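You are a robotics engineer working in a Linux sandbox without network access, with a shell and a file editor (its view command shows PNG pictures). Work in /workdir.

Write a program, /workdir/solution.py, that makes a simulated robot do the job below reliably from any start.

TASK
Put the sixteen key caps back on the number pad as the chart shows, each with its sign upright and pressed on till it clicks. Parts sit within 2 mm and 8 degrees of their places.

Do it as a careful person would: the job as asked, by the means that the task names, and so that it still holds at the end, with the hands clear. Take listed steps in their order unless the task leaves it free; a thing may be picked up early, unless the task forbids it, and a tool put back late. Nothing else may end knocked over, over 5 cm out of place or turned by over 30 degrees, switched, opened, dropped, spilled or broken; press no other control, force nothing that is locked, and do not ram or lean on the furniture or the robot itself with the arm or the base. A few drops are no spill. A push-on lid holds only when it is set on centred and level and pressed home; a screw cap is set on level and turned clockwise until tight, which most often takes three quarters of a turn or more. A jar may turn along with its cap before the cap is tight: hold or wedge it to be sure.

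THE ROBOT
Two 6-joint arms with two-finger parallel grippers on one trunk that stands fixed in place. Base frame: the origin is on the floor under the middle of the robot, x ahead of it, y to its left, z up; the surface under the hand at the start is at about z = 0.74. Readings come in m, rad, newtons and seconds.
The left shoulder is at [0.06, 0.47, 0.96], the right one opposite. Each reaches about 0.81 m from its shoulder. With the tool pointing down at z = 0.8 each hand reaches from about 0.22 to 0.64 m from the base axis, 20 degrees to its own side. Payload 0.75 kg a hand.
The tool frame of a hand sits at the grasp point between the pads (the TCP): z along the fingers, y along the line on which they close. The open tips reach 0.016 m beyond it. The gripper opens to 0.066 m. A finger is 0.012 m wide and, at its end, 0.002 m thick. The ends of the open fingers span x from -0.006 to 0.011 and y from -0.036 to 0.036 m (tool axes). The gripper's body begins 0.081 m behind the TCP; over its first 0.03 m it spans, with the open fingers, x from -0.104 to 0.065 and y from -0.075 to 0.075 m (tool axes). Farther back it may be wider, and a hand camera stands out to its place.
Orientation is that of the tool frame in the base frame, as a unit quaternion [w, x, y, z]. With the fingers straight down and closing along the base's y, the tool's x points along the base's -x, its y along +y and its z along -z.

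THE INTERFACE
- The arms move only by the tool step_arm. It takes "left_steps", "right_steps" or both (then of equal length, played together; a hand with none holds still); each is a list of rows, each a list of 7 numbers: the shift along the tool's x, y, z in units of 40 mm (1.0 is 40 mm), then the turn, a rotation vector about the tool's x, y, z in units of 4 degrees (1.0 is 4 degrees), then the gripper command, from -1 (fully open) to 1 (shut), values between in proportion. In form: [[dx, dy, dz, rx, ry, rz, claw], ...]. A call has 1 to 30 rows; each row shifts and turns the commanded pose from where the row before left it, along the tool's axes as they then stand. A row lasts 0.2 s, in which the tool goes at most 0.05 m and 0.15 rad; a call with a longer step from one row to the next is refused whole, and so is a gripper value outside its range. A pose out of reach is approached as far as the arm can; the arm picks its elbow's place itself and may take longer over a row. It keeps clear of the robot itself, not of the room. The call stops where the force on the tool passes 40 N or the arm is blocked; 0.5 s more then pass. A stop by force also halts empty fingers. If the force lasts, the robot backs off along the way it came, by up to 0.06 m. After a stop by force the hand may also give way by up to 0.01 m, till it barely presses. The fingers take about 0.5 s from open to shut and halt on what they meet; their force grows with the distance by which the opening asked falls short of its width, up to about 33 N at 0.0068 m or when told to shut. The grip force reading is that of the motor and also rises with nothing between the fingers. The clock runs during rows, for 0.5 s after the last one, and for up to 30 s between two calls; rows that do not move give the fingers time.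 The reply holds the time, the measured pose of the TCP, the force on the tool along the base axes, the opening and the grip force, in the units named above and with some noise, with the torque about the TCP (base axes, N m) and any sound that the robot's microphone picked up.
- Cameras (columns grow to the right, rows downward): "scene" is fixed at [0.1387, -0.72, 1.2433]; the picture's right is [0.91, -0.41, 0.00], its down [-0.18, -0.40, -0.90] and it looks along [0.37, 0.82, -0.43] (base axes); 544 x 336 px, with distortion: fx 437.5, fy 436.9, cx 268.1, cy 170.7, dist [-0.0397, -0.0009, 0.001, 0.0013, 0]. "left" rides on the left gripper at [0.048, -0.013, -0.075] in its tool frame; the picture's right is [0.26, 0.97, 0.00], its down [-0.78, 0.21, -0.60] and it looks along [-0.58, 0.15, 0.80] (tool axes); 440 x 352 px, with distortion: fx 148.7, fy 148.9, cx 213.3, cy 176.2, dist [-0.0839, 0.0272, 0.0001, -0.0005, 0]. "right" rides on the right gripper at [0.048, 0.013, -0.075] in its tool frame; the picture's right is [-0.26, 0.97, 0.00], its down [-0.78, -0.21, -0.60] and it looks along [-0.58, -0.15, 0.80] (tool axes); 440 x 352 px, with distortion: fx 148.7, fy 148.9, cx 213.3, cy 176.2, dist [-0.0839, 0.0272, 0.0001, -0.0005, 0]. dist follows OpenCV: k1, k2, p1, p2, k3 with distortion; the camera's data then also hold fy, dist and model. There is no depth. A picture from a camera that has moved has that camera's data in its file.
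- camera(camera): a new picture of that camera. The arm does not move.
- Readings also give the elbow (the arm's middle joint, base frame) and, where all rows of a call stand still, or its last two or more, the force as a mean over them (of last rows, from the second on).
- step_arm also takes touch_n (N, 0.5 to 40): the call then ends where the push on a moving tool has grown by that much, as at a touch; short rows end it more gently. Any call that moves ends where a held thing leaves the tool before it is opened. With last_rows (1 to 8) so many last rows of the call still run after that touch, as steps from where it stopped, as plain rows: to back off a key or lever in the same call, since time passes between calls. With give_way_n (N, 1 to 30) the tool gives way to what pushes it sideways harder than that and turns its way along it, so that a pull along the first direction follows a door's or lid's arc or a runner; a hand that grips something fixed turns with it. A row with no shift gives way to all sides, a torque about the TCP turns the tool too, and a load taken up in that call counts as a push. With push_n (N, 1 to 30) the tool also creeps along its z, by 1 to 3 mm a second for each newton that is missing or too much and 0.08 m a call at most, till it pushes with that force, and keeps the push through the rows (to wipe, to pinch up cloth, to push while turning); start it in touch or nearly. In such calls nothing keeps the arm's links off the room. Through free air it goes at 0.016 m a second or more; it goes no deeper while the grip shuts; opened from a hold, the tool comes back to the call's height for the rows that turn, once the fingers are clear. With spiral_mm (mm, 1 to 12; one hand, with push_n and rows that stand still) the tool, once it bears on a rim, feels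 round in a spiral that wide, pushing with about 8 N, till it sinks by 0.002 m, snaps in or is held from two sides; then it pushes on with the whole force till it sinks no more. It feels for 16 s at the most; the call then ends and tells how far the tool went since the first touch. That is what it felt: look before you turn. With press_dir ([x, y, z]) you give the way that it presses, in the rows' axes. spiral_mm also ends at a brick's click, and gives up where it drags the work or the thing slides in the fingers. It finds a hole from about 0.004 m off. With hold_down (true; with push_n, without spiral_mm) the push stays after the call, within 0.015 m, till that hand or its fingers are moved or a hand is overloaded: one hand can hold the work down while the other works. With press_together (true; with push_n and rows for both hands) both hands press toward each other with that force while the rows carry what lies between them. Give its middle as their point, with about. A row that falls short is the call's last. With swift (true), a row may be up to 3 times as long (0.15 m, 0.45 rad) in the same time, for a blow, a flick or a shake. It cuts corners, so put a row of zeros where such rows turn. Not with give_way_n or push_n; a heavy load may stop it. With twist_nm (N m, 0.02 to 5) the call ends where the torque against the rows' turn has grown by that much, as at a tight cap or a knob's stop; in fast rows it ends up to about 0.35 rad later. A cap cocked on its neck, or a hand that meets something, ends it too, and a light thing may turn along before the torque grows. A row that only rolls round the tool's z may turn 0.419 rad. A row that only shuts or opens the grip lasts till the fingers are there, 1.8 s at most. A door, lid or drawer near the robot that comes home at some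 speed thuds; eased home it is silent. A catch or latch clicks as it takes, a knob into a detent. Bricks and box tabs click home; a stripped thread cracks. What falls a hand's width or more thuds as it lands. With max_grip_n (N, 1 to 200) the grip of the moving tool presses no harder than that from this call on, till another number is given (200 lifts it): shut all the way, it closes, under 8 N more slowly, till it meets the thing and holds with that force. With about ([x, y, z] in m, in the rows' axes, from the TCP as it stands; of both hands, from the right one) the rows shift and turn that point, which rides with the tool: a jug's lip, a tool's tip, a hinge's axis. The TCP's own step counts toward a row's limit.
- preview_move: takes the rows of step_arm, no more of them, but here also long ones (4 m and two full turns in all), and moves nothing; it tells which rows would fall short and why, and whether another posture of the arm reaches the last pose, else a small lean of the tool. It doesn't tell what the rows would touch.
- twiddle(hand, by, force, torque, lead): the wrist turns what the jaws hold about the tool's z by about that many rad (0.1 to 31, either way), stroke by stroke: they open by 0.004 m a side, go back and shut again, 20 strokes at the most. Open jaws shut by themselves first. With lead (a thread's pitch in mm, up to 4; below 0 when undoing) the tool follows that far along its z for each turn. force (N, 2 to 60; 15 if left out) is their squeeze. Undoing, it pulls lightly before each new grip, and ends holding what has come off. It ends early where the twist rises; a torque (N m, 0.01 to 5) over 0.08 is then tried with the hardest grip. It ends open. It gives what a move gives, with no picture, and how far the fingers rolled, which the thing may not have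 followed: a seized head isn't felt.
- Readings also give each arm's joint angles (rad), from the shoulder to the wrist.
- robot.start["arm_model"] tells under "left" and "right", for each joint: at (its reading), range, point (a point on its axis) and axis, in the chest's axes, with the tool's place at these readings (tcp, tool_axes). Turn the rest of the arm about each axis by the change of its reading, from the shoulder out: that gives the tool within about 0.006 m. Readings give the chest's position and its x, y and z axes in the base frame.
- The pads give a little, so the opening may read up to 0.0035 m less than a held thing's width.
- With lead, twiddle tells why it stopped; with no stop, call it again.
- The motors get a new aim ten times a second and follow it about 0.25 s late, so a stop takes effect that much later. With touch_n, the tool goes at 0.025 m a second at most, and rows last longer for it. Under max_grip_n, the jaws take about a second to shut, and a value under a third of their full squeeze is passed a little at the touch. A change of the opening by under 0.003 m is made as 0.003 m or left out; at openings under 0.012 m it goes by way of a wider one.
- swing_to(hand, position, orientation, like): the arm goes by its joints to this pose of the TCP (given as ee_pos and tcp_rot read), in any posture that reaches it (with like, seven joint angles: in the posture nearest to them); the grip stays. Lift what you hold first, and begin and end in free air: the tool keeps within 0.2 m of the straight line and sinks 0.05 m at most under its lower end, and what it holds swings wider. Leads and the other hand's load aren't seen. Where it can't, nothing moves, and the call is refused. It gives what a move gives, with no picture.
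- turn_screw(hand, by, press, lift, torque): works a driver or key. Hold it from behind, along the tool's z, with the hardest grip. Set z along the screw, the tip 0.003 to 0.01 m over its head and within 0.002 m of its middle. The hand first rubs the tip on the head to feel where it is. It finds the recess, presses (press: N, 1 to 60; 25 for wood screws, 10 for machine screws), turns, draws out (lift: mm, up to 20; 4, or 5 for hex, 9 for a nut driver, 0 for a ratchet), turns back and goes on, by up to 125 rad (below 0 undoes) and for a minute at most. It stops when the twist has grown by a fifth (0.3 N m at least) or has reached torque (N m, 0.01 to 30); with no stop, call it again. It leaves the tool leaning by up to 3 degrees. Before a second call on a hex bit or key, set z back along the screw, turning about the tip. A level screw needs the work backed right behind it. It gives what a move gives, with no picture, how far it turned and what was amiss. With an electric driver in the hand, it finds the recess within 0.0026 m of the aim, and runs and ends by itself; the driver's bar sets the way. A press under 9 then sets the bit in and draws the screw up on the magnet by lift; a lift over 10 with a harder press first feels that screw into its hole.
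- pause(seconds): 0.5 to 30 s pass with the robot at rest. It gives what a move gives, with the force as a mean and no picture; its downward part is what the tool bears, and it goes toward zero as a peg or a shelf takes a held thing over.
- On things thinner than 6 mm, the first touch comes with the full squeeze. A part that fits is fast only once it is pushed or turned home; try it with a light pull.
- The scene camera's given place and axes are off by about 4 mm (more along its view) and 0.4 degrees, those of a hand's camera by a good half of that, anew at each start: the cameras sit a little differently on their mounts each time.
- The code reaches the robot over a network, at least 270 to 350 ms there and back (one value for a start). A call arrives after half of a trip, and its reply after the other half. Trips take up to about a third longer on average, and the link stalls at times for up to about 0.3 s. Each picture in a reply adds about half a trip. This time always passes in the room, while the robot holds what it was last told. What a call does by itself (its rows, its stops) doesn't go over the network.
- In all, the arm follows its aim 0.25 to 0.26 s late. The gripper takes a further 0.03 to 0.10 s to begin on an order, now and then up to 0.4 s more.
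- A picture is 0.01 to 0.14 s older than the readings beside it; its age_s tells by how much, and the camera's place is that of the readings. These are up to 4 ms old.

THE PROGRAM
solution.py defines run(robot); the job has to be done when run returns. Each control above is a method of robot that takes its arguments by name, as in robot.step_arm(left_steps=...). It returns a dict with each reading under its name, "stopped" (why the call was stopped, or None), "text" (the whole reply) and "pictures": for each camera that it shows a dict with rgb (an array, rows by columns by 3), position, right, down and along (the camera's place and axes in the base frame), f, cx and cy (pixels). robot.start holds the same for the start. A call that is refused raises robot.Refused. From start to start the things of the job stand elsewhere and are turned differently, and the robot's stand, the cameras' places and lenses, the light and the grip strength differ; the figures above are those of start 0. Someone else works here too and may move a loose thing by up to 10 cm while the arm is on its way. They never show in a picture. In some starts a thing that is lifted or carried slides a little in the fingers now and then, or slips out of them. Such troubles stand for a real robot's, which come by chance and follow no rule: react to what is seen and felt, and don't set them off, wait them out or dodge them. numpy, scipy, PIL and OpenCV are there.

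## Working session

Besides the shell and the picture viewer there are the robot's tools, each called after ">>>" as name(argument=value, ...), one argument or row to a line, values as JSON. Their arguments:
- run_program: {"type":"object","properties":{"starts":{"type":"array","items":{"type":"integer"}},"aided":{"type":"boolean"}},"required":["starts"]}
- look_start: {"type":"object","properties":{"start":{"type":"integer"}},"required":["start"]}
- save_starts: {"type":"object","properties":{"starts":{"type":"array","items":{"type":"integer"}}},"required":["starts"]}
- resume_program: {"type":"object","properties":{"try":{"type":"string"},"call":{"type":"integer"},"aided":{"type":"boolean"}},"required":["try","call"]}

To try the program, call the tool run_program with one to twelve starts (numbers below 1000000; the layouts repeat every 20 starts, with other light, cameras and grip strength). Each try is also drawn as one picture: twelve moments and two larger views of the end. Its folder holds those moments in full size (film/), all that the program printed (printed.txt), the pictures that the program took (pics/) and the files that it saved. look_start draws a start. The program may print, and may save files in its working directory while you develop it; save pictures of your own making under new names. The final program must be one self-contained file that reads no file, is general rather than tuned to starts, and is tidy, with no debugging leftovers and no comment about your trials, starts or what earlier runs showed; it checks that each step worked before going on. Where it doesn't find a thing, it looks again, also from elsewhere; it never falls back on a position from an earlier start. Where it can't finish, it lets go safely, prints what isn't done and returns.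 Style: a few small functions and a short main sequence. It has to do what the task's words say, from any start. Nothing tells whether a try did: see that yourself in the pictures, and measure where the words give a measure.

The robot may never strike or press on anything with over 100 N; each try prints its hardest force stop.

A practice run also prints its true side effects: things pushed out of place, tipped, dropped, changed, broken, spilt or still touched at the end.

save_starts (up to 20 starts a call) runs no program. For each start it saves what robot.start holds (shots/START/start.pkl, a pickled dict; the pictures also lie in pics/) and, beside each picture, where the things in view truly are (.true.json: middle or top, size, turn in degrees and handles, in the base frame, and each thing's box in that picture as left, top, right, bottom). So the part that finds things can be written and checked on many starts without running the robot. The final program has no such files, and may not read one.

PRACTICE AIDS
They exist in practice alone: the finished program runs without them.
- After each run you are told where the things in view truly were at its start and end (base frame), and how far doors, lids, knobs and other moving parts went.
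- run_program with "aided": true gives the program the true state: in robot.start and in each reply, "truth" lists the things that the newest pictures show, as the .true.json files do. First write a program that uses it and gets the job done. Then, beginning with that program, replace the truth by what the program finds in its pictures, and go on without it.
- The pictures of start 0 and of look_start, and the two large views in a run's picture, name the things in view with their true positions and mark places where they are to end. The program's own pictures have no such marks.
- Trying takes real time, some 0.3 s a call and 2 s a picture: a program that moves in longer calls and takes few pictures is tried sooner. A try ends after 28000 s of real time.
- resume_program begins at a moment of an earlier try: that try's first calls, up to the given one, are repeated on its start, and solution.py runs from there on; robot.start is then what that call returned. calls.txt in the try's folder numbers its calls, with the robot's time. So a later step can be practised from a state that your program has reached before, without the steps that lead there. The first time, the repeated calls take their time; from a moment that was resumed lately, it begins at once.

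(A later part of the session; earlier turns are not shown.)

```bash
cd /workdir && cat my/arm.py
```

```text
# ---------------------------------------------------------------- the arms

POSTURE = np.array([0.8, 0.7, 1.3, -0.4, 0.8, -2.1])  # joints of a hand that leans forward with its camera ahead
STIFFNESS = np.array([100, 280, 200, 50, 90, 10])  # N m per rad
READY = np.array([3, 12, 2.5, 6, 8, 8]) / 1000  # how readily each joint makes a small correction, rad
TABLE = 745
QJ, QP, QY, KD, FLOOR = 0.001, 0.3, 0.002, 4, np.array([0.15, 0.15, 0.3, 0.004, 0.004, 0.002])


class Trouble(Exception):
    """A step did not work out."""


class Arm:
    """One arm, moved in the pad's frame. Pictures of the pad keep its joints' zero offsets up to date."""

    def __init__(self, robot, side):
        self.robot, self.side = robot, side
        model = robot.start['arm_model'][side]
        chest = frame(np.array(robot.start['chest position']) * 1000, np.array(robot.start['chest axes']).T)
        self.used = np.any(model['axis'], axis=1)
        axes = np.array(model['axis'])[self.used] @ chest[:3, :3].T
        self.axes, self.points = axes / norm(axes, axis=1, keepdims=True), moved(chest, np.array(model['point'])[self.used] * 1000)
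        self.rest, self.limits = np.array(model['at'])[self.used], np.array(model['range'])[self.used]
        self.rest_pose = chest @ frame(np.array(model['tcp']) * 1000, Rotation.from_matrix(np.array(model['tool_axes']).T).as_matrix())
        self.offsets, self.pad = np.zeros(6), np.eye(4)
        self.doubt = np.diag(np.r_[0.015, 0.01, 0.01, 0.04, 0.04, 0.06, 30, 30, 10, 0.3] ** 2)
        self.aim, self.claw, self.clicked, self.looks = None, -1.0, False, 0
        self.mount, self.camera = np.eye(4), None
        self.take(robot.start)

    def chain(self, joints):
        """The tool's pose in the base frame at these joint angles, and its Jacobian."""
        pose, axes, points = np.eye(4), [], []
        for axis, point, angle in zip(self.axes, self.points, joints - self.rest):
            axes.append(pose[:3, :3] @ axis)
            points.append(moved(pose, point))
            turn = cv2.Rodrigues(axis * angle)[0]
            pose = pose @ frame(point - turn @ point, turn)
        pose = pose @ self.rest_pose
        return pose, np.hstack([np.cross(axes, pose[:3, 3] - points), axes]).T

    def solve(self, goal, joints):
        for _ in range(40):
            pose, jacobian = self.chain(joints)
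            step = np.linalg.lstsq(jacobian, gap(goal, pose), rcond=None)[0]
            joints = joints + step * min(1, 0.3 / (abs(step).max() + 1e-9))
            if abs(step).max() < 1e-4:
                return joints
        raise Trouble('a pose is out of reach')

    def joints_for(self, goal, near):
        return self.solve(self.pad @ goal, near + self.offsets) - self.offsets

    def reaches(self, *goals):
        """Whether the arm gets to these poses with room to spare, neither stretched out nor with a straight wrist."""
        try:
            joints = np.array([self.joints_for(goal, POSTURE) for goal in goals])
        except Trouble:
            return False
        least = np.maximum(self.limits[:, 0] + 0.1, (-9, -9, 0.5, -1.7, 0.2, -9))
        most = np.minimum(self.limits[:, 1] - 0.06, (9, 9, 9, 1.7, 9, 9))
        return bool(((least < joints) & (joints < most)).all())

    @property
    def pose(self):
        return inv(self.pad) @ self.chain(self.joints + self.offsets)[0]

    def fuse(self, joints, read):
        """Sharpen the coarse readings of the joints with the reading of the tool's pose."""
        pose, jacobian = self.chain(joints)
        weights = 1 / np.array([0.1, 0.1, 0.1, 0.001, 0.001, 0.001]) ** 2
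        self.joints = joints + np.linalg.solve(jacobian.T * weights @ jacobian + np.eye(6) / 0.0008 ** 2, jacobian.T @ (weights * gap(read, pose)))

    def take(self, reply, may_stop=False):
        w, x, y, z = reply[self.side + '_tcp_rot']
        self.read = frame(np.array(reply[self.side + '_ee_pos']) * 1000, Rotation.from_quat((x, y, z, w)).as_matrix())
        self.fuse(np.array(reply[self.side + '_joint angles'])[self.used], self.read)
        self.opening = reply[self.side + '_opening'] * 1000
        self.force = reply[self.side + '_contact_force'][2]  #dev
        self.clicked |= any(sound in str(reply.get('heard')) for sound in ('snap', 'click'))
        if reply.get('stopped'):
            self.aim = None
            if not may_stop:
                raise Trouble(reply['stopped'])

    def ahead(self, joints, way):
        """The joints' aims that bring them to rest at these angles, against gravity and friction, coming this way."""
        lever = -self.chain(joints)[1][2, 1]
        rising, falling = np.array([(-4.5, 8.5, 0, -0.5, -2, -6), (4.5, 5 + 0.053 * lever, 18, 6, 4, 6)]) / 1000
        return joints - (rising + falling) / 2 - way * (rising - falling) / 2

    def swing(self, joints, may_stop=False):
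        aim = self.chain(joints)[0]
        x, y, z, w = Rotation.from_matrix(aim[:3, :3]).as_quat()
        reply = self.robot.swing_to(hand=self.side, position=(aim[:3, 3] / 1000).tolist(), orientation=[w, x, y, z],
                                    like=np.insert(joints, np.argmin(self.used), 0).tolist())
        self.aim = joints
        self.take(reply, may_stop)

    def send(self, *aims):
        if self.aim is None:
            self.swing(self.ahead(self.joints, 0))
        rows, last = [], self.chain(self.aim)[0]
        for aim in aims:
            start, goal = last, self.chain(aim)[0]
            parts = int(max(norm(gap(goal, start)[:3]) / 48, norm(gap(goal, start)[3:]) / 0.14)) + 1
            for part in range(parts):
                reached = between(start, goal, (part + 1) / parts)
                step, last = twist(inv(last) @ reached), reached
                rows.append([*(step[:3] / 40).tolist(), *(np.degrees(step[3:]) / 4).tolist(), self.claw])
        self.aim = aims[-1]
        for first in range(0, len(rows), 30):
            self.take(self.robot.step_arm(**{self.side + '_steps': rows[first:first + 30]}))

    def go(self, *goals, newtons=0):
        """Move along straight lines through these poses, slowing toward each."""
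        start, joints, aims = self.pose, self.joints, []
        for goal in goals:
            count = int(max(norm(gap(goal, start)[:3]) / 25, norm(gap(goal, start)[3:]) / 0.09)) + 2
            first = joints
            for share in np.sin(np.linspace(0, np.pi / 2, count + 1)[1:]):
                last, joints = joints, self.joints_for(between(start, goal, share), joints)
                aims.append(self.ahead(joints, np.sign(joints - last) * np.clip(abs(joints - first) / 0.0015, 0, 1)))
            start = goal
        self.send(*aims, *[aims[-1] + self.bearing(newtons)] * bool(newtons))
        note('go', self.side, miss=gap(goal, self.pose)[:3], dq=(joints - first) * 1000, err=(self.joints - joints) * 1000, lag=(self.joints - self.aim) * 1000, q=joints)  #dev

    def correction(self, goal, point):
        """Aims for a small move that puts a point of the tool where the goal has it, sparing the joints that stick most."""
        pose, jacobian = self.chain(self.joints + self.offsets)
        goal = self.pad @ goal
        jacobian[:3] += np.cross(jacobian[3:].T, pose[:3, :3] @ point).T
        error = np.r_[moved(goal, point) - moved(pose, point), gap(goal, pose)[3:]]
        weights = 1 / np.array([0.1, 0.1, 0.2, 0.012, 0.012, 0.012]) ** 2
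        step = np.linalg.solve(jacobian.T * weights @ jacobian + np.diag(READY ** -2), jacobian.T @ (weights * error))
        way = np.where(abs(step) > 0.0005, np.sign(step), 0)
        aim = self.ahead(self.joints + step, way)
        self.step = step  #dev
        return np.where(way * (self.aim + step - aim) > 0, self.aim + step, aim)

    def settle(self, goal, point, slack):
        """Correct in free air till a point of the tool is within the slack (x, y, z) of where the goal has it."""
        for _ in range(8):
            if norm((moved(goal, point) - moved(self.pose, point)) / slack) < 1:
                return
            before = self.joints  #dev
            self.swing(self.correction(goal, point))
            note('go', 'nudge', miss=moved(goal, point) - moved(self.pose, point), dq=self.step * 1000, err=(self.joints - before - self.step) * 1000, lag=(self.joints - self.aim) * 1000, q=self.joints)  #dev

    def bearing(self, newtons):
        """How much farther the joints must aim to bear straight down with this force."""
        return -self.chain(self.joints)[1][2] * newtons / 1000 / STIFFNESS

    def press(self, newtons, search):
        """Press straight down, feeling round so many mm for a way in, then ease off; True if it has clicked."""
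        jacobian, self.clicked = self.chain(self.joints)[1][:3], False
        way = jacobian @ self.bearing(1)
        share = RNG.choice([0.5, 0.9])  #dev
        way[:2] *= share
        note('way', share=share, quiet=True)  #dev
        self.take(self.robot.step_arm(**{self.side + '_steps': [[0] * 6 + [self.claw]] * 2}, push_n=newtons, spiral_mm=search,
                                      press_dir=(way / norm(way) @ self.read[:3, :3]).tolist()), may_stop=True)
        if not self.clicked:
            note('harder')  #dev
            self.swing(self.ahead(self.joints, np.sign(self.bearing(1))) + self.bearing(newtons), may_stop=True)
        self.swing(self.ahead(self.joints, 0), may_stop=True)
        return self.clicked

    def jaws(self, opening, now=True):
        self.claw = float(np.clip(1 - opening / 33, -1, 1))
        if now:
            self.send(self.ahead(self.joints, 0) if self.aim is None else self.aim + now * (self.ahead(self.joints, 0) - self.aim))

    def picture(self):
        reply = self.robot.camera(camera=self.side)
        view = View(reply['pictures'][self.side])
        self.looks += 1
        self.mount = between(self.mount, inv(self.read) @ view.place, 1 / self.looks)
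        self.fuse(self.joints, view.place @ inv(self.mount))
        view.place = self.pose @ (self.mount if self.camera is None else self.camera)
        return view

    def rates(self, point):
        """How a pose of the hand at this point changes with the joints' zero offsets and with the pad's place."""
        pose, jacobian = self.chain(self.joints + self.offsets)
        jacobian[:3] += np.cross(jacobian[3:].T, moved(self.pad, point) - pose[:3, 3]).T
        shift = np.vstack([np.c_[np.eye(3), np.cross((0, 0, 1), point)], np.diag((0, 0, 0, 1))[1:]])
        return np.hstack([np.kron(np.eye(2), self.pad[:3, :3].T) @ jacobian, -shift])

    def update(self, rates, error, doubt):
        """A Kalman step for the joints' zero offsets and the pad's place."""
        self.doubt += np.diag(np.r_[[QJ] * 6, [QP] * 3, QY] ** 2)
        gain = self.doubt @ rates.T @ inv(rates @ self.doubt @ rates.T + doubt)
        change = gain @ error
        self.doubt -= gain @ rates @ self.doubt
        self.offsets += change[:6]
        self.pad = self.pad @ frame(change[6:9], (0, 0, change[9]))

    def learn(self, view, pad, doubt):
        self.update(self.rates(np.zeros(3)), -twist(pad), KD * doubt + np.diag(FLOOR ** 2))
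        view.place = self.pose @ self.camera

    def touched(self, height):
        """Take bearings from the fingertips resting on a level of this height."""
        tip = moved(self.pose, TIP)
        note('touch', tip=tip, F=self.force)  #dev
        self.update(self.rates(tip)[2:3], [height - tip[2]], 0.1 ** 2)

    def look(self, mounted, held=None):
        """Take a picture, mark what the gripper and the held cap hide, and take bearings from the pad."""
        view = self.picture()
        for hull, side in itertools.product(GRIPPER, (1, -1)):
            view.paint(view.hidden, moved(inv(self.camera), (hull + (0, self.opening / 2, 0)) * (1, side, 1)), 255, 3)
        if held is not None:
            view.paint(view.hidden, moved(inv(self.camera), held), 255, 7)
        pad, fit, doubt = track(view, pad_blocks(mounted), np.eye(4), (4, 4, 3, 0.02, 0.02, 0.02), search=5, least=60)
        note('pad', quiet=True, d=deg(twist(pad)), fit=fit, n=len(track.last[0]))  #dev
        if fit > 0.6:
            self.learn(view, pad, doubt)
        LOG.append(('view', self.side, dict(place=view.place, camera=self.camera, opening=self.opening, mounted=set(mounted), held=held, q=fit)))  #dev
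        return view

    def park(self):
        side = np.sign(self.points[0, 1])
        goal = inv(self.pad) @ leaning((370, 270 * side, TABLE + 130), 5)
        if self.camera is None:
            self.swing(self.joints_for(goal, POSTURE))
        elif norm(gap(goal, self.pose)[:3]) > 30:
            self.go(up(max(0, TRAVEL - moved(self.pose, TIP)[2])) @ self.pose, goal)

    def calibrate(self):
        """Find where the camera sits, from the fingers in its picture, then find the pad."""
        side, fingers = np.sign(self.points[0, 1]), 0
        for x, y, z in ((370, 60, 140), (330, 120, 130), (400, 0, 170), (340, 200, 150), (430, 100, 190), (400, -60, 120)):
            self.swing(self.joints_for(leaning((x, y * side, TABLE + z), 25), POSTURE))
            view = self.picture()
            dark, view.layers[DARK] = view.layers[DARK], -view.rgb[..., 0] - view.rgb[..., 1]
            tool, fit, _ = track(view, finger_blocks(self.opening), self.pose, (3, 3, 3, 0.003, 0.003, 0.003), search=8)
            if fit > fingers:
                fingers, self.camera = fit, inv(tool) @ view.place
            note('fingers', d=deg(twist(inv(self.pose) @ tool)), fit=fit)  #dev
            view.place, view.layers[DARK] = self.pose @ self.camera, dark
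            pad = find_pad(view, TABLE) if fingers > 0.8 else None
            if pad is not None:
                pad, fit, doubt = track(view, pad_blocks({'Num'}), pad, (10, 10, 8, 0.05, 0.05, 0.05), search=6)
                note('pad', w=deg(twist(pad)), fit=fit)  #dev
                if fit > 0.7:
                    self.pad = frame(pad[:3, 3], (0, 0, twist(pad)[5]))
                    return self.learn(view, inv(self.pad) @ pad, doubt)
        self.camera = None
        raise Trouble(f'the {self.side} hand does not find the pad')
```

```bash
cd /workdir && cat my/job.py my/spy.py
```

```text
# ---------------------------------------------------------------- the loose caps

TRAVEL = 44  # height of the fingertips between places
SHALLOW, DEEP = 3.4, 5.5  # how far the fingertips reach down a cap's sides, to mount it and to move it on the mat
ORDER = sorted(SIGNS, key=lambda key: (np.ceil(CHART[key][0]), CHART[key][1]))  # far rows first, each from the left
MAT = (np.eye(4), block((0, 0), -9, -3, 2000))
LOOKOUTS = [(-100, -130), (-35, -140), (-100, 130), (-35, 140), (30, -110), (30, 120), (-140, -40), (-140, 60), (20, 0),
            (-140, -210), (-140, 210), (0, -215), (0, 215), (-190, -130), (-190, 130)]
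SPOTS = [(-85, y) for y in (25, 0, 50, -25, 75, -50)] + [(x, y) for y in (-90, 90, -130, 130) for x in (-35, 35, -85, 0)]


class Cap:
    """A loose cap: where it was last seen, and the mean of what its sign looked like."""

    def __init__(self, pose, units):
        self.pose, self.units, self.fit = pose, units, 0.0
        self.scores, self.weight = np.zeros((len(SIGNS), 4)), 1e-9

    def follow(self, view):
        """Find the cap near its known place, and read its sign; False if it is not there."""
        pose, self.fit, _ = track(view, [(cap_block(self.units), CAP)], self.pose, (4, 4, 0.3, 0.003, 0.003, 0.15))
        scores = read_sign(view, pose, self.units)
        if self.fit < 0.55 or (abs(pose[:2, 3]) < CASE / 2 + 5).all():
            return False
        self.pose = frame((*pose[:2, 3], CAP_HEIGHT), (0, 0, twist(pose)[5]))
        if scores is not None:
            weight = scores.max() ** 8 * (100 / norm((pose - view.place)[:3, 3])) ** 4
            self.weight += weight
            self.scores += (scores - self.scores) * weight / self.weight
        return True

    def merits(self):
        """The scores with a small bonus for standing upright, which tells a 6 from a 9."""
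        return self.scores + 0.05 * np.cos(twist(self.pose)[5] + np.arange(4) * np.pi / 2)

    def upright(self, key):
        return self.pose @ yawed(90 * self.merits()[list(SIGNS).index(key)].argmax())


def update_caps(caps, view):
    """Follow the known caps that are in sight, forget those that are gone, and add new ones."""
    for cap in list(caps):
        near = norm((cap.pose - view.place)[:2, 3]) < 130
        if near and view.patch(cap.pose, np.arange(-11, 12, 2))[1].all() and not cap.follow(view):
            note('forget', at=cap.pose[:2, 3], fit=cap.fit)  #dev
            caps.remove(cap)
    for pose, units in bright_spots(view):
        cap, rivals = Cap(pose, units), [other for other in caps if norm((pose - other.pose)[:2, 3]) < 14]
        if all(sum(other.units) != sum(units) for other in rivals) and cap.follow(view) and all(cap.fit > other.fit for other in rivals):
            caps[:] = [other for other in caps if other not in rivals] + [cap]


def name_caps(caps, keys):
    """Share the keys out among the caps by their signs; an unclear sign counts only when no cap is missing."""
    if not caps:
        return {}
    merits = np.array([cap.merits().max(1) for cap in caps])
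    wanted = merits[:, [list(SIGNS).index(key) for key in keys]]
    pairs = zip(*linear_sum_assignment((wanted - 0.3).clip(0), maximize=True))
    return {keys[k]: caps[c] for c, k in pairs if wanted[c, k] > (0.35 if len(caps) == len(keys) else max(0.75, merits[c].max() - 0.04))}


def clearance(points, blocks):
    """The least distance from points to blocks, each given with its pose and taken as its bounding box."""
    least = 99
    for pose, corners in blocks:
        local = moved(inv(pose), points)
        least = min(least, norm(np.maximum(corners.min(0) - local, local - corners.max(0)).clip(0), axis=1).min())
    return least


def hand_points(hand, opening):
    """Points on the fingers' edges and on the lowest edge of the gripper's body."""
    corners = np.array([corners for corners, _ in finger_blocks(opening)])
    fingers = np.linspace(corners[:, :4], corners[:, 4:], 12).reshape(-1, 3)
    return moved(hand, np.vstack([fingers, np.linspace((-104, -75, -81), (-104, 75, -81), 20)]))


class Grip:
    """A way to hold a cap: by which arm, turned by how many quarters from its sign, and leaning how far."""

    def __init__(self, arm, key, quarter, lean):
        self.arm, self.key, self.turn, self.lean = arm, key, yawed(90 * quarter), lean
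        self.units = UNITS[key][::(-1) ** quarter]
        self.width = np.ptp(cap_block(self.units)[:, 1])
        self.cap = inv(leaning((-1, 0, -SHALLOW), lean))  # the cap, turned like the hand, in the tool frame

    def hand(self, cap):
        """The hand's pose that has the held cap at this pose."""
        return cap @ self.turn @ inv(self.cap)

    def reaches(self, cap):
        return self.arm.reaches(self.hand(cap), up(TRAVEL + SHALLOW - cap[2, 3]) @ self.hand(cap))

    def opening(self, cap, blocks):
        """The widest fair opening at which the fingers round a cap at this pose clear all else, or None."""
        fair = (self.width + spare for spare in (14, 9, 5))
        lowest = up(SHALLOW - CAP_HEIGHT) @ self.hand(cap)
        return next((wide for wide in fair if clearance(hand_points(lowest, wide), blocks) > (wide - self.width) / 5), None)


# ---------------------------------------------------------------- the job

class Job:
    def __init__(self, robot):
        self.arms = [Arm(robot, 'right'), Arm(robot, 'left')]
        self.mounted, self.caps, self.grip = {'Num'}, [], None

    @property
    def missing(self):
        return [key for key in ORDER if key not in self.mounted]

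    def prepare(self):
        for arm in self.arms:
            self.make_room(arm)
            arm.calibrate()

    def make_room(self, arm):
        for other in self.arms:
            if other is not arm:
                other.park()

    def travel(self, arm, goal, *then, newtons=0):
        """Rise, cross over at the travel height, and go on to any further poses."""
        self.make_room(arm)
        rise = TRAVEL - moved(arm.pose, TIP)[2]
        arm.go(*[up(rise) @ arm.pose] * int(rise > 5), up(max(0, TRAVEL - moved(goal, TIP)[2])) @ goal, *then, newtons=newtons)

    def look(self, arm):
        view = arm.look(self.mounted)
        update_caps(self.caps, view)
        return view

    def survey(self, keys):
        """Look over the mat from one place after another, till the caps of these keys are found."""
        for x, y in LOOKOUTS:
            if set(keys) <= set(name_caps(self.caps, self.missing)):
                return
            views = itertools.product(self.arms[::1 if y < 50 else -1], (leaning((x, y, TRAVEL), lean) for lean in (30, 20, 35, 10)))
            arm, goal = next(((arm, goal) for arm, goal in views if arm.reaches(goal)), (None, None))
            if arm:
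                arm.jaws(60, now=False)
                self.travel(arm, goal)
                self.look(arm)
                note('survey', x, y, ' '.join(name_caps(self.caps, self.missing)), len(self.caps))  #dev

    def obstacles(self, key):
        own = name_caps(self.caps, self.missing).get(key)
        return ([MAT] + [(np.eye(4), corners) for corners, _ in pad_blocks(self.mounted)]
                + [(cap.pose, cap_block(cap.units)) for cap in self.caps if cap is not own])

    def grips(self, key, cap, blocks):
        """Grips that can take a cap at this pose, the plainest first, each with the pose to aim at and the opening."""
        for quarter, lean, skew, arm in itertools.product((0, 1, 3, 2), (30, 25, 35, 20, 12), (0, -8, 8, -16, 16), self.arms):
            grip, aimed = Grip(arm, key, quarter, lean), cap @ yawed(skew)
            if abs(skew) <= 16 * (3 - max(UNITS[key])) / 2 and grip.reaches(aimed) and (opening := grip.opening(aimed, blocks)):
                yield grip, aimed, opening

    def plan(self, key, cap):
        """A grip that takes the cap to its seat, or else one that takes it to a better place on the mat, and that place."""
        blocks, few = self.obstacles(key), 12
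        options = list(itertools.islice(self.grips(key, cap, blocks), few))
        for grip, aimed, opening in options:
            if grip.reaches(seat(key)):
                return grip, aimed, opening, None
        for grip, aimed, opening in options:
            if (spot := self.free_spot(grip, blocks)) is not None and norm(gap(spot, cap) / (30, 30, 30, 1, 1, 0.3)) > 1:
                return grip, aimed, opening, spot
        raise Trouble('no grip is free and in reach')

    def free_spot(self, grip, blocks):
        for yaw, at in itertools.product((0, -30, 30, -60, 60, -90, 90), SPOTS):
            spot = yawed(yaw, (*at, CAP_HEIGHT))
            roomy = clearance(moved(spot, cap_block(UNITS[grip.key])), blocks[1:]) > 10
            if roomy and grip.opening(spot, blocks) and grip.reaches(spot):
                return spot
        return None

    def approach(self, key):
        """Bring a hand over the key's cap till a fresh look shows it there; gives the plan for it."""
        for _ in range(5):
            self.survey([key])
            cap = name_caps(self.caps, self.missing).get(key)
            if cap is None:
                break
            expected = cap.upright(key)
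            grip, aimed, _, _ = self.plan(key, expected)
            grip.arm.jaws(grip.width + 30, now=False)
            self.travel(grip.arm, grip.hand(aimed @ grip.turn @ frame((-12, 0, 0)) @ inv(grip.turn)))
            self.look(grip.arm)
            if name_caps(self.caps, self.missing).get(key) is cap:
                plan = self.plan(key, cap.upright(key))
                note('cap', key, d=deg(gap(cap.upright(key), expected)), at=deg(twist(cap.upright(key))), fit=cap.fit, score=cap.scores[list(SIGNS).index(key)].max(), arm=plan[0].arm.side, lean=plan[0].lean)  #dev
                if plan[0].arm is grip.arm:
                    return cap, *plan
        raise Trouble('its cap is not found')

    def pick(self, cap, grip, aimed, opening, depth):
        """Grip the cap so deep, and lift it. A shallow grip is measured up from the mat."""
        arm, goal = grip.arm, up(SHALLOW - depth) @ grip.hand(aimed)
        arm.jaws(opening, now=False)
        if depth == SHALLOW:
            arm.go(up(depth + 12) @ goal, up(depth - CAP_HEIGHT - 1) @ goal, newtons=3)
            arm.touched(0)
            arm.go(up(2.5) @ goal)
        else:
            arm.go(up(depth + 12) @ goal, goal)
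        slack = np.array((2, 2.5, 0.8) if depth == SHALLOW else (3, 3, 2))
        for attempt in range(3):
            if attempt:
                arm.jaws(opening, now=1e-9)
            arm.settle(goal, TIP, slack)
            before = moved(inv(aimed @ grip.turn) @ arm.pose, TIP)  #dev
            mode = RNG.choice([1e-9, 0.35])  #dev
            arm.jaws(0, now=mode)
            hand = inv(aimed @ grip.turn) @ arm.pose
            x, _, z = moved(hand, TIP)
            note('shut', opening=arm.opening, before=before, tip=moved(hand, TIP), width=grip.width, mode=mode)  #dev
            if abs(z + depth) < slack[2] + 0.4:
                break
        self.caps.remove(cap)
        self.grip = grip
        grip.cap = inv(leaning((x, 0, z), np.degrees(np.arcsin(hand[0, 2]))))
        self.check_hold(grip)
        arm.go(up(TRAVEL - moved(arm.pose, TIP)[2]) @ arm.pose)
        self.see_held(grip)

    def check_hold(self, grip):
        if not -7 < grip.arm.opening - grip.width < 2:
            raise Trouble('the fingers do not hold the cap')

    def see_held(self, grip):
        """Check that the cap is in the fingers, and measure how it sits there."""
        arm, body = grip.arm, cap_block(grip.units)
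        self.check_hold(grip)
        view = arm.look(self.mounted, moved(grip.cap, body))
        view.hidden[:] = 0
        nearer = finger_blocks(arm.opening)[int(arm.camera[1, 3] < 0)][0]
        view.paint(view.hidden, moved(inv(arm.camera), nearer), 255, 3)
        pose, fit, _ = track(view, [(body, TOP)], arm.pose @ grip.cap, (1.5, 0.15, 0.3, 0.01, 0.05, 0.02), search=2)
        note('held', d=deg(twist(inv(arm.pose @ grip.cap) @ pose)), fit=fit, opening=arm.opening)  #dev
        if fit < 0.6:
            raise Trouble('the cap has shifted in the fingers')
        grip.cap = inv(arm.pose) @ pose

    def put_down(self, grip, spot):
        arm = grip.arm
        self.travel(arm, grip.hand(spot), up(-0.5) @ grip.hand(spot), newtons=2)
        note('down', at=deg(gap(arm.pose @ grip.cap, spot)), F=arm.force, opening=arm.opening)  #dev
        self.caps.append(Cap(spot, UNITS[grip.key]))
        self.let_go(arm, 12, (0, 0, 12))

    def let_go(self, arm, wider, away):
        """Open the fingers, draw them away, and look from a little behind."""
        self.grip = None
        arm.jaws(arm.opening + wider)
        clear = frame(away) @ arm.pose
        arm.go(clear, up(max(5, TRAVEL - moved(clear, TIP)[2])) @ clear)
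        arm.jaws(60)
        return self.look(arm)

    def land(self, grip):
        """Lower the held cap onto its stem, again if it comes down beside it."""
        arm, hover = grip.arm, grip.hand(seat(grip.key, STEM + CAP_HEIGHT + 4.5))
        self.travel(arm, hover, hover)
        for _ in range(4):
            self.see_held(grip)
            foot = moved(grip.cap, (0, 0, -CAP_HEIGHT))
            arm.send(arm.correction(grip.hand(seat(grip.key, SEATED + 2)), foot))
            miss = moved(arm.pose, foot) - seat(grip.key, STEM)[:3, 3]
            note('land', grip.key, at=miss + (0, 0, 33.1), F=arm.force)  #dev
            if norm(miss[:2]) < 2 and miss[2] < 2:
                return
            arm.go(up(max(3, miss[2] - 1)) @ hover)
            arm.settle(up(3) @ hover, TIP, (1.5, 1.5, 3))
            arm.go(hover)
        raise Trouble('the cap does not come down on its stem')

    def mount(self, grip):
        """Set the held cap on its stem and press till it clicks."""
        self.land(grip)
        clicked = grip.arm.press(13, 2.5)
        note('pressed', grip.key, at=(grip.arm.pose @ grip.cap)[:3, 3] - seat(grip.key, 0)[:3, 3], F=grip.arm.force, clicked=clicked)  #dev
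        if not clicked:
            raise Trouble('the cap does not click onto its stem')
        self.mounted.add(grip.key)
        return self.let_go(grip.arm, 3.1, (-6 - 9 * UNITS[grip.key][0], 0, 5))

    def seated(self, view, key):
        pose, fit, _ = track(view, [(cap_block(UNITS[key]), TOP)], seat(key), (2, 2, 0.3, 0.01, 0.01, 0.1), search=2)
        scores = read_sign(view, pose, UNITS[key])
        note('seated', key, d=deg(gap(pose, seat(key))), fit=fit, score=None if scores is None else scores[list(SIGNS).index(key)])  #dev
        return fit > 0.5 and norm(gap(pose, seat(key))[:2]) < 2

    def fit_key(self, key):
        """Take the key's cap to its seat, by way of a nearer place on the mat if need be."""
        for _ in range(4):
            cap, grip, aimed, opening, spot = self.approach(key)
            self.pick(cap, grip, aimed, opening, SHALLOW if spot is None else DEEP)
            if spot is None:
                self.seated(self.mount(grip), key)
                return
            self.put_down(grip, spot)

    def recover(self):
        """After trouble: lay down what is held, open the hand and lift it."""
        grip = self.grip
        if grip is None:
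            return
        try:
            self.check_hold(grip)
            self.put_down(grip, self.free_spot(grip, self.obstacles(grip.key)))
        except Trouble:
            at = moved(grip.arm.pose, TIP)
            self.let_go(grip.arm, 12, (0, 0, 5))
            dataset(self, grip, at)  #dev


def main(robot):
    job = Job(robot)
    job.prepare()
    job.survey(job.missing)
    for key in ORDER:
        for _ in range(3):
            if key in job.missing and key in KEYS:
                try:
                    job.fit_key(key)
                except Trouble as trouble:
                    print(f'Key {key}: {trouble}')
                    note('TROUBLE', key, str(trouble))  #dev
                    job.recover()
    for arm in job.arms:
        arm.park()
    print('Not done:', ' '.join(job.missing))


import pickle as _pickle, time as _time
np.set_printoptions(precision=2, suppress=True, linewidth=200)
LOG = []
KEYS = list(SIGNS)
RNG = np.random.default_rng(5)


def note(*words, quiet=False, **values):
    LOG.append(('note', words, values))
    if words[0] != 'go' and not quiet:
        with open('notes.txt', 'a') as f:
            print('[%d]' % Spy.calls, *words, *(f'{k}={np.round(v, 2) if not isinstance(v, (str, type(None), bool)) else v}' for k, v in values.items()), file=f)


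def deg(x):
    return np.r_[x[:3], np.degrees(x[3:])]


class Spy:
    calls = 0

    def __init__(self, robot):
        self.robot, self.start, self.Refused = robot, robot.start, robot.Refused
        LOG.append(('start', {}, self.strip(robot.start)))

    def strip(self, reply):
        out = dict(reply)
        out['pictures'] = {c: {**p, 'rgb': cv2.imencode('.png', p['rgb'])[1]} for c, p in reply['pictures'].items()}
        return out

    def __getattr__(self, name):
        def call(**args):
            try:
                reply = getattr(self.robot, name)(**args)
            except self.Refused as e:
                note('REFUSED', name, str(e))
                raise
            Spy.calls += 1
            LOG.append((name, args, self.strip(reply)))
            extra = {k: v for k, v in reply.items() if not k.startswith(('left', 'right', 'chest', 'time', 'text', 'pictures', 'taken', 'truth')) and v}
            if extra.get('heard', 'snap') != 'snap' or extra.get('stopped') and 'it sank and bears' not in extra['stopped']:
                note('REPLY', name, str(extra.get('heard')), str(extra.get('stopped')))
            return reply
        return call


def run(robot):
    t0 = _time.time()
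    try:
        main(Spy(robot))
    finally:
        _pickle.dump(LOG, open('log.pkl', 'wb'))
        print('real', round(_time.time() - t0), 'cpu', round(_time.process_time()))


def dataset(job, grip, at):
    note('LOST', grip.key, at=at)
    for x, y in ((-50, -30), (-50, 30), (0, -30), (0, 30), (at[0] - 25, at[1])):
        for arm in job.arms:
            goal = leaning((x, y, 50), 30)
            if arm.reaches(goal):
                arm.jaws(66, now=False)
                job.travel(arm, goal)
                job.look(arm)
                break
    note('DATASET', grip.key)
    if grip.key not in name_caps(job.caps, job.missing):
        KEYS.remove(grip.key)
```

```bash
cd /workdir && cat my/stray.py my/t20.py my/rep.py my/multi.py
```

```text
# ---------------------------------------------------------------- a cap that lies askew

def misfit(view, parts):
    """Compare a picture with the known parts. Gives, for each pixel: its log colour, how far that is from
    the expected one, and the height of what it should show."""
    body = np.array([corners for corners, _ in parts])
    corners = moved(inv(view.place), body)
    labels, heights = np.zeros((2, *view.hidden.shape), np.float32)
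    for i, facing in painting_order(body, corners):
        for face in np.nonzero(facing)[0]:
            view.paint(labels, corners[i, FACES[face]], int(6 * (parts[i][1] if parts[i][1] in (DARK, RED) else 6 + i) + face), 1)
            view.paint(heights, corners[i, FACES[face]], body[i, FACES[face], 2].mean(), 1)
    labels[view.hidden > 0], heights[view.hidden > 0] = -1, 999
    colours = np.log(cv2.GaussianBlur(view.rgb, (0, 0), 0.6) + 15)
    expected = np.zeros_like(colours)
    for label in np.unique(labels):
        expected[labels == label] = np.median(colours[labels == label], axis=0)
    excess = np.where(labels[..., None] < 0, 0, colours - expected)
    expected += (cv2.medianBlur((excess * 100 + 128).clip(0, 255).astype(np.uint8), 55) - 128.0) / 100
    expected = cv2.GaussianBlur(expected, (0, 0), 0.8)
    beyond = colours - np.clip(colours, cv2.erode(expected, None), cv2.dilate(expected, None))
    return np.dstack([colours, abs(beyond).max(-1).clip(0, FAR), heights])


FAR, NS, GRAV = 0.5, 5, 1.0


class Fitter:
    """Rates poses of a cap by how much better they explain some pictures than the known parts alone."""

    def __init__(self, views, parts, units):
        self.clues = [(view, misfit(view, parts)) for view in views]
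        quads = (cap_block(units) + (0, 0, CAP_HEIGHT / 2))[FACES]
        shares = (np.arange(NS) + 0.5) / NS
        rows = quads[:, None, :2] + shares[:, None, None] * (quads[:, None, :1:-1] - quads[:, None, :2])
        self.points = (rows[:, :, :1] + shares[:, None] * (rows[:, :, 1:] - rows[:, :, :1])).reshape(6, -1, 3)
        self.areas = np.cross(quads[:, 2] - quads[:, 0], quads[:, 3] - quads[:, 1]) / 2
        self.hull = np.vstack([*self.points, *quads[[0, 5]]])
        self.relief = np.zeros((800, 800), np.float32)
        for corners, _ in sorted(parts, key=lambda part: part[0][4, 2]):
            cv2.fillConvexPoly(self.relief, np.round(corners[4:, 1::-1] + 400).astype(np.int32), corners[4, 2])

    def rate(self, states):
        """Each state is x, y, a height over what the cap rests on, and a rotation vector. Gives ratings and middles."""
        turns = Rotation.from_rotvec(states[:, 3:]).as_matrix().transpose(0, 2, 1)
        hull = self.hull @ turns + states[:, None, :3] * (1, 1, 0)
        ground = self.relief[tuple(np.round(hull[..., :2] + 400).astype(int).clip(0, 799).transpose(2, 0, 1))]
        middles = np.c_[states[:, :2], (ground - hull[..., 2]).max(1) + states[:, 2]]
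        points = (self.points.reshape(-1, 3) @ turns + middles[:, None]).astype(np.float32)
        rating = 0
        for view, clue in self.clues:
            seen = sample(clue, view.pixels(moved(inv(view.place), points)), cv2.INTER_LINEAR).reshape(len(states), 6, -1, 5)
            sight = view.place[:3, 3] - middles
            areas = (self.areas @ turns @ (sight / norm(sight, axis=1, keepdims=True))[..., None]).clip(0)
            weights = areas * (points[..., 2].reshape(len(states), 6, -1) > seen[..., 4] - 2) / NS ** 2
            mean = (weights[..., None] * seen[..., :3]).sum(2) / (weights.sum(2)[..., None] + 1e-9)
            rating += (weights * (seen[..., 3] - abs(seen[..., :3] - mean[:, :, None]).max(-1).clip(0, FAR))).sum((1, 2))
        return rating / len(self.clues) - GRAV * (middles[:, 2] * 0.3 + abs(states[:, 2])), middles

    def search(self, centre, reach):
        """The best pose near a place, and its rating."""
        rng = np.random.default_rng(0)
        states = np.c_[centre + rng.uniform(-reach, reach, (6000, 2)), np.zeros(6000), Rotation.random(6000, rng).as_rotvec()]
        ratings = self.rate(states)[0]
        states = states[np.argsort(-ratings)[:24]]
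        for scale in np.geomspace(1, 0.08, 16):
            tried = np.repeat(states, 40, axis=0)
            steps = rng.normal(size=tried.shape) * (3, 3, 1.5, 0.5, 0.5, 0.5) * scale * rng.uniform(0, 1, (len(tried), 1))
            steps[::40] = 0
            tried = np.c_[tried[:, :3] + steps[:, :3], (Rotation.from_rotvec(steps[:, 3:]) * Rotation.from_rotvec(tried[:, 3:])).as_rotvec()]
            ratings, middles = self.rate(tried)
            best = ratings.reshape(-1, 40).argmax(1) + np.arange(0, len(tried), 40)
            states = tried[best]
        self.all = [(ratings[b], frame(middles[b], tried[b, 3:])) for b in best[np.argsort(-ratings[best])]]
        best = ratings.argmax()
        return frame(middles[best], tried[best, 3:]) @ up(CAP_HEIGHT / 2), ratings[best]
from rep import *
import time
CASES=[('015_start9',177,186,(0,0)),('015_start16',291,300,(0,0)),('015_start18',110,119,(0,0)),('015_start18',154,163,(-30,0)),('015_start15',236,245,(70,-60)),('014_start8',270,282,(30,-40)),('014_start6',76,84,(-80,20))]
def show(v,pose,units,clue):
    c=v.pixels(moved(inv(v.place),[pose[:3,3]]))[0]; Z=3.4; S=60
    out=[]
    for im in (v.rgb,np.dstack([clue[...,3]*500]*3)):
        im=cv2.resize(cv2.getRectSubPix(im.astype(np.float32),(S,S),tuple(map(float,c))),None,fx=Z,fy=Z,interpolation=cv2.INTER_CUBIC).clip(0,255).astype(np.uint8)
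        out.append(im)
    p=(v.pixels(moved(inv(v.place)@pose,cap_block(units)))-c+S/2)*Z
    for f,col in ((5,(0,120,255)),(0,(0,255,0))): cv2.polylines(out[1],[np.round(p[FACES[f]]).astype(np.int32)],True,col,1)
    return out
ims=[]
for run,a,b,centre in CASES:
    V=[v for v in views('../runs/'+run) if a<=v.call<=b][:4]
    T=[(np.array(t['centre'])*1000-(520,-50,748),t) for v in V for t in v.truth]
    flat={tuple(np.round(p[:2]/4)):(p,t) for p,t in T if t['tilt']<3 and p[2]<7}
    parts=pad_blocks(V[0].info['mounted'])+[(moved(yawed(t['yaw']+90,(p[0]-1,p[1]-1,10)),cap_block((1,1) if t['size'][0]==t['size'][1] else (1,2) if t['size'][0]>t['size'][1] else (2,1))),CAP) for p,t in flat.values()]
    t0=time.time(); F=Fitter(V,parts,(1,1)); pose,r=F.search(centre,70)
    mid=(pose@up(-5))[:3,3]; p,t=min(T,key=lambda x:norm(x[0]-mid))
    print(run,len(V),'r %.1f'%r,mid,'tilt %.0f'%np.degrees(np.arccos(pose[2,2])),'true',p,t['tilt'],'%.1fs'%(time.time()-t0),[(round(r),round(np.degrees(np.arccos(P[2,2]))),round(norm(P[:3,3]-mid))) for r,P in F.all[1:24:2]])
    for v,clue in F.clues[:3]: ims+=show(v,pose,(1,1),clue)
sheet(ims,6)
import sys; sys.path.insert(0,'/workdir/my')
from dev import *
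for _f in ('vis','stray','arm','job','spy'): exec(open(f'/workdir/my/{_f}.py').read())
def note(*w,quiet=False,**v):
    if not quiet and w[0]!='go': print(*w,*(f'{k}={np.round(x, 2) if not isinstance(x, (str, type(None), bool)) else x}' for k,x in v.items()))
def unpack(r):
    r=dict(r); r['pictures']={c:{**p,'rgb':cv2.imdecode(p['rgb'],1)} for c,p in r['pictures'].items()}; return r
class Fake:
    def __init__(s,start): s.start=unpack(start)
def load(path): return pickle.load(open(path+'/log.pkl','rb'))
def views(path):
    out=[]; n=0
    for e in load(path):
        n+=e[0] in('camera','step_arm','swing_to','pause')
        if e[0]=='camera': pic=e[2]
        if e[0]=='view':
            v=View(unpack(pic)['pictures'][e[1]]); I=e[2]; v.place=I['place']; v.side=e[1]; v.info=I; v.call=n; v.truth=pic.get('truth',[])
            cam=I['camera'] if 'camera' in I else inv(I['tool']); v.camera=cam
            for hull, side in itertools.product(GRIPPER, (1, -1)): v.paint(v.hidden, moved(inv(cam), (hull + (0, I['opening'] / 2, 0)) * (1, side, 1)), 255, 3)
            out.append(v)
    return out
TRUE={'/':(.582,.093,-94),'*':(.520,-.192,-85),'-':(.452,.038,-77),'+':(.455,.092,-85),'7':(.454,-.2465,-81),'8':(.522,.143,-85),'9':(.521,.042,-93),'4':(.587,-.191,-100),'5':(.452,.145,-79),'6':(.517,-.247,-94),'1':(.457,-.194,-86),'2':(.523,-.142,-79),'3':(.453,-.141,-80),'0':(.5175,.096,-90),'Del':(.584,.043,-91),'Enter':(.586,-.142,-96)}
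TRUE={k:np.array([x*1000-520,y*1000+50,a+90]) for k,(x,y,a) in TRUE.items()}
def who(at):
    k=min(TRUE,key=lambda k:np.hypot(*(TRUE[k][:2]-at[:2]))); return k if np.hypot(*(TRUE[k][:2]-at[:2]))<9 else None
from rep import *
# multi.py size zoom cols RUN:call[:x,y,z] ...
size,zoom,cols=int(sys.argv[1]),float(sys.argv[2]),int(sys.argv[3]); ims=[]; cache={}
for a in sys.argv[4:]:
    p=a.split(':'); run='../runs/'+p[0]
    if run not in cache: cache[run]=views(run)
    v=min(cache[run],key=lambda v:abs(v.call-int(p[1])))
    c=v.pixels(moved(inv(v.camera),[(0,0,16)]) if len(p)<3 else moved(inv(v.place),[eval(p[2])]))[0]
    im=cv2.resize(cv2.getRectSubPix(v.rgb,(size,size),tuple(map(float,c))),None,fx=zoom,fy=zoom,interpolation=cv2.INTER_CUBIC)
    cv2.putText(im,'%s %d'%(p[0][-2:],v.call),(4,16),0,.6,(255,255,0),2); ims.append(im)
sheet(ims,cols)
```

```bash
cd /workdir/my && cat dev.py && time python t20.py; ls ../runs | tail -40
```

```text
import sys,pickle,time; sys.path.insert(0,'/workdir/my')
import numpy as np, cv2
from scipy.spatial.transform import Rotation
np.set_printoptions(precision=2,suppress=True,linewidth=170)
def toolpose(r,h):
    w,x,y,z=r[h+'_tcp_rot']; M=np.eye(4); M[:3,:3]=Rotation.from_quat([x,y,z,w]).as_matrix(); M[:3,3]=np.array(r[h+'_ee_pos'])*1000; return M
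def oldviews(path):
    L=pickle.load(open(path,'rb')); V=[]
    for t,r in L[1:]:
        if t[0]=='pic': V.append((r['pictures']['right'],last,t))
        else: last=r
    return V
def deg(x): return np.r_[x[:3],np.degrees(x[3:])]
def drawfit(view,last,f=5,size=None,centre=None):
    found,at,normal,res,trust,bloom=last
    c=at.mean(0) if centre is None else np.array(centre); size=size or 160
    x0,y0=np.clip((c-size/2).astype(int),0,[440-size,352-size])
    im=cv2.resize(view.rgb[y0:y0+size,x0:x0+size],None,fx=f,fy=f,interpolation=cv2.INTER_CUBIC).clip(0,255).astype('u1')
    for a,n,r,t in zip(at,normal,res,trust):
        p=(a-(x0,y0)+.5)*f-.5; q=p+n*r*f
        cv2.line(im,tuple(np.round(p).astype(int)),tuple(np.round(q).astype(int)),(255,255,0))
        cv2.circle(im,tuple(np.round(p).astype(int)),1,(0,255,0) if t>.1 and abs(r)<.7 else (255,0,255),-1)
    return im
def sheet(ims,cols,path='/workdir/my/a.png'):
    ims=list(ims)
    while len(ims)%cols: ims.append(np.zeros_like(ims[0]))
    cv2.imwrite(path,np.vstack([np.hstack(ims[i:i+cols]) for i in range(0,len(ims),cols)])[...,::-1].clip(0,255).astype('u1'))
015_start9 4 r 44.5 [-58.04  -1.65   6.69] tilt 106 true [-10.  -8.  24.] 54 5.3s [(44, 104, 4), (43, 104, 4), (43, 107, 4), (42, 113, 9), (41, 103, 11), (40, 78, 8), (40, 104, 13), (39, 49, 7), (38, 37, 5), (35, 79, 10), (31, 102, 90), (28, 42, 92)]
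015_start16 4 r 55.7 [-58.12   2.35   7.53] tilt 104 true [-18.  30.  26.] 0 5.9s [(56, 103, 3), (55, 104, 3), (55, 100, 3), (54, 104, 6), (53, 103, 5), (53, 105, 6), (53, 103, 6), (53, 104, 8), (52, 30, 6), (50, 59, 4), (49, 45, 9), (49, 117, 9)]
015_start18 4 r 62.4 [-58.24   7.68   6.46] tilt 105 true [ -8. -35.  18.] 180 5.3s [(61, 104, 3), (61, 104, 5), (61, 104, 3), (60, 103, 4), (60, 104, 7), (59, 83, 7), (59, 83, 7), (59, 80, 4), (55, 119, 3), (52, 99, 13), (50, 110, 14), (42, 105, 19)]
015_start18 4 r 63.4 [-58.01   9.93   9.32] tilt 104 true [-26.  -7.  27.] 141 5.5s [(63, 104, 2), (63, 104, 1), (62, 104, 6), (61, 81, 5), (60, 80, 3), (58, 81, 9), (58, 82, 9), (56, 45, 7), (54, 44, 7), (53, 77, 3), (51, 62, 3), (51, 65, 5)]
015_start15 4 r 32.5 [100.54 -79.02   6.81] tilt 98 true [101. -79.   8.] 99 6.2s [(30, 61, 11), (24, 101, 92), (24, 104, 97), (23, 105, 89), (22, 105, 83), (22, 105, 83), (22, 20, 95), (22, 104, 84), (21, 68, 95), (21, 104, 99), (21, 67, 96), (18, 153, 11)]
014_start8 4 r 42.9 [ 36.11 -62.47   5.6 ] tilt 7 true [ 38. -61.   8.] 99 5.5s [(43, 11, 0), (37, 82, 4), (35, 146, 2), (29, 106, 12), (28, 15, 15), (27, 21, 10), (25, 110, 18), (24, 153, 11), (24, 66, 18), (24, 157, 15), (22, 149, 16), (20, 140, 21)]
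014_start6 4 r 43.1 [-84.95  23.76  10.32] tilt 36 true [-83.  25.   8.] 99 5.9s [(30, 125, 38), (30, 123, 40), (29, 89, 35), (29, 88, 33), (28, 98, 34), (27, 53, 33), (25, 2, 66), (23, 88, 49), (23, 27, 54), (22, 102, 73), (22, 146, 73), (20, 158, 66)]
011_start0
011_start10
011_start11
011_start2
011_start3
011_start5
011_start7
011_start8
012_start0
012_start1
013_start0
013_start1
013_start2
014_start3
014_start4
014_start5
014_start6
014_start7
014_start8
015_start10
015_start11
015_start12
015_start13
015_start14
015_start15
015_start16
015_start17
015_start18
015_start19
015_start20
015_start9
016_start15
017_start15
018_start15
019_start15
020_start15
021_start15
022_start15
023_start18
024_start18
real	0m49.802s
user	0m49.316s
sys	0m2.043s
```

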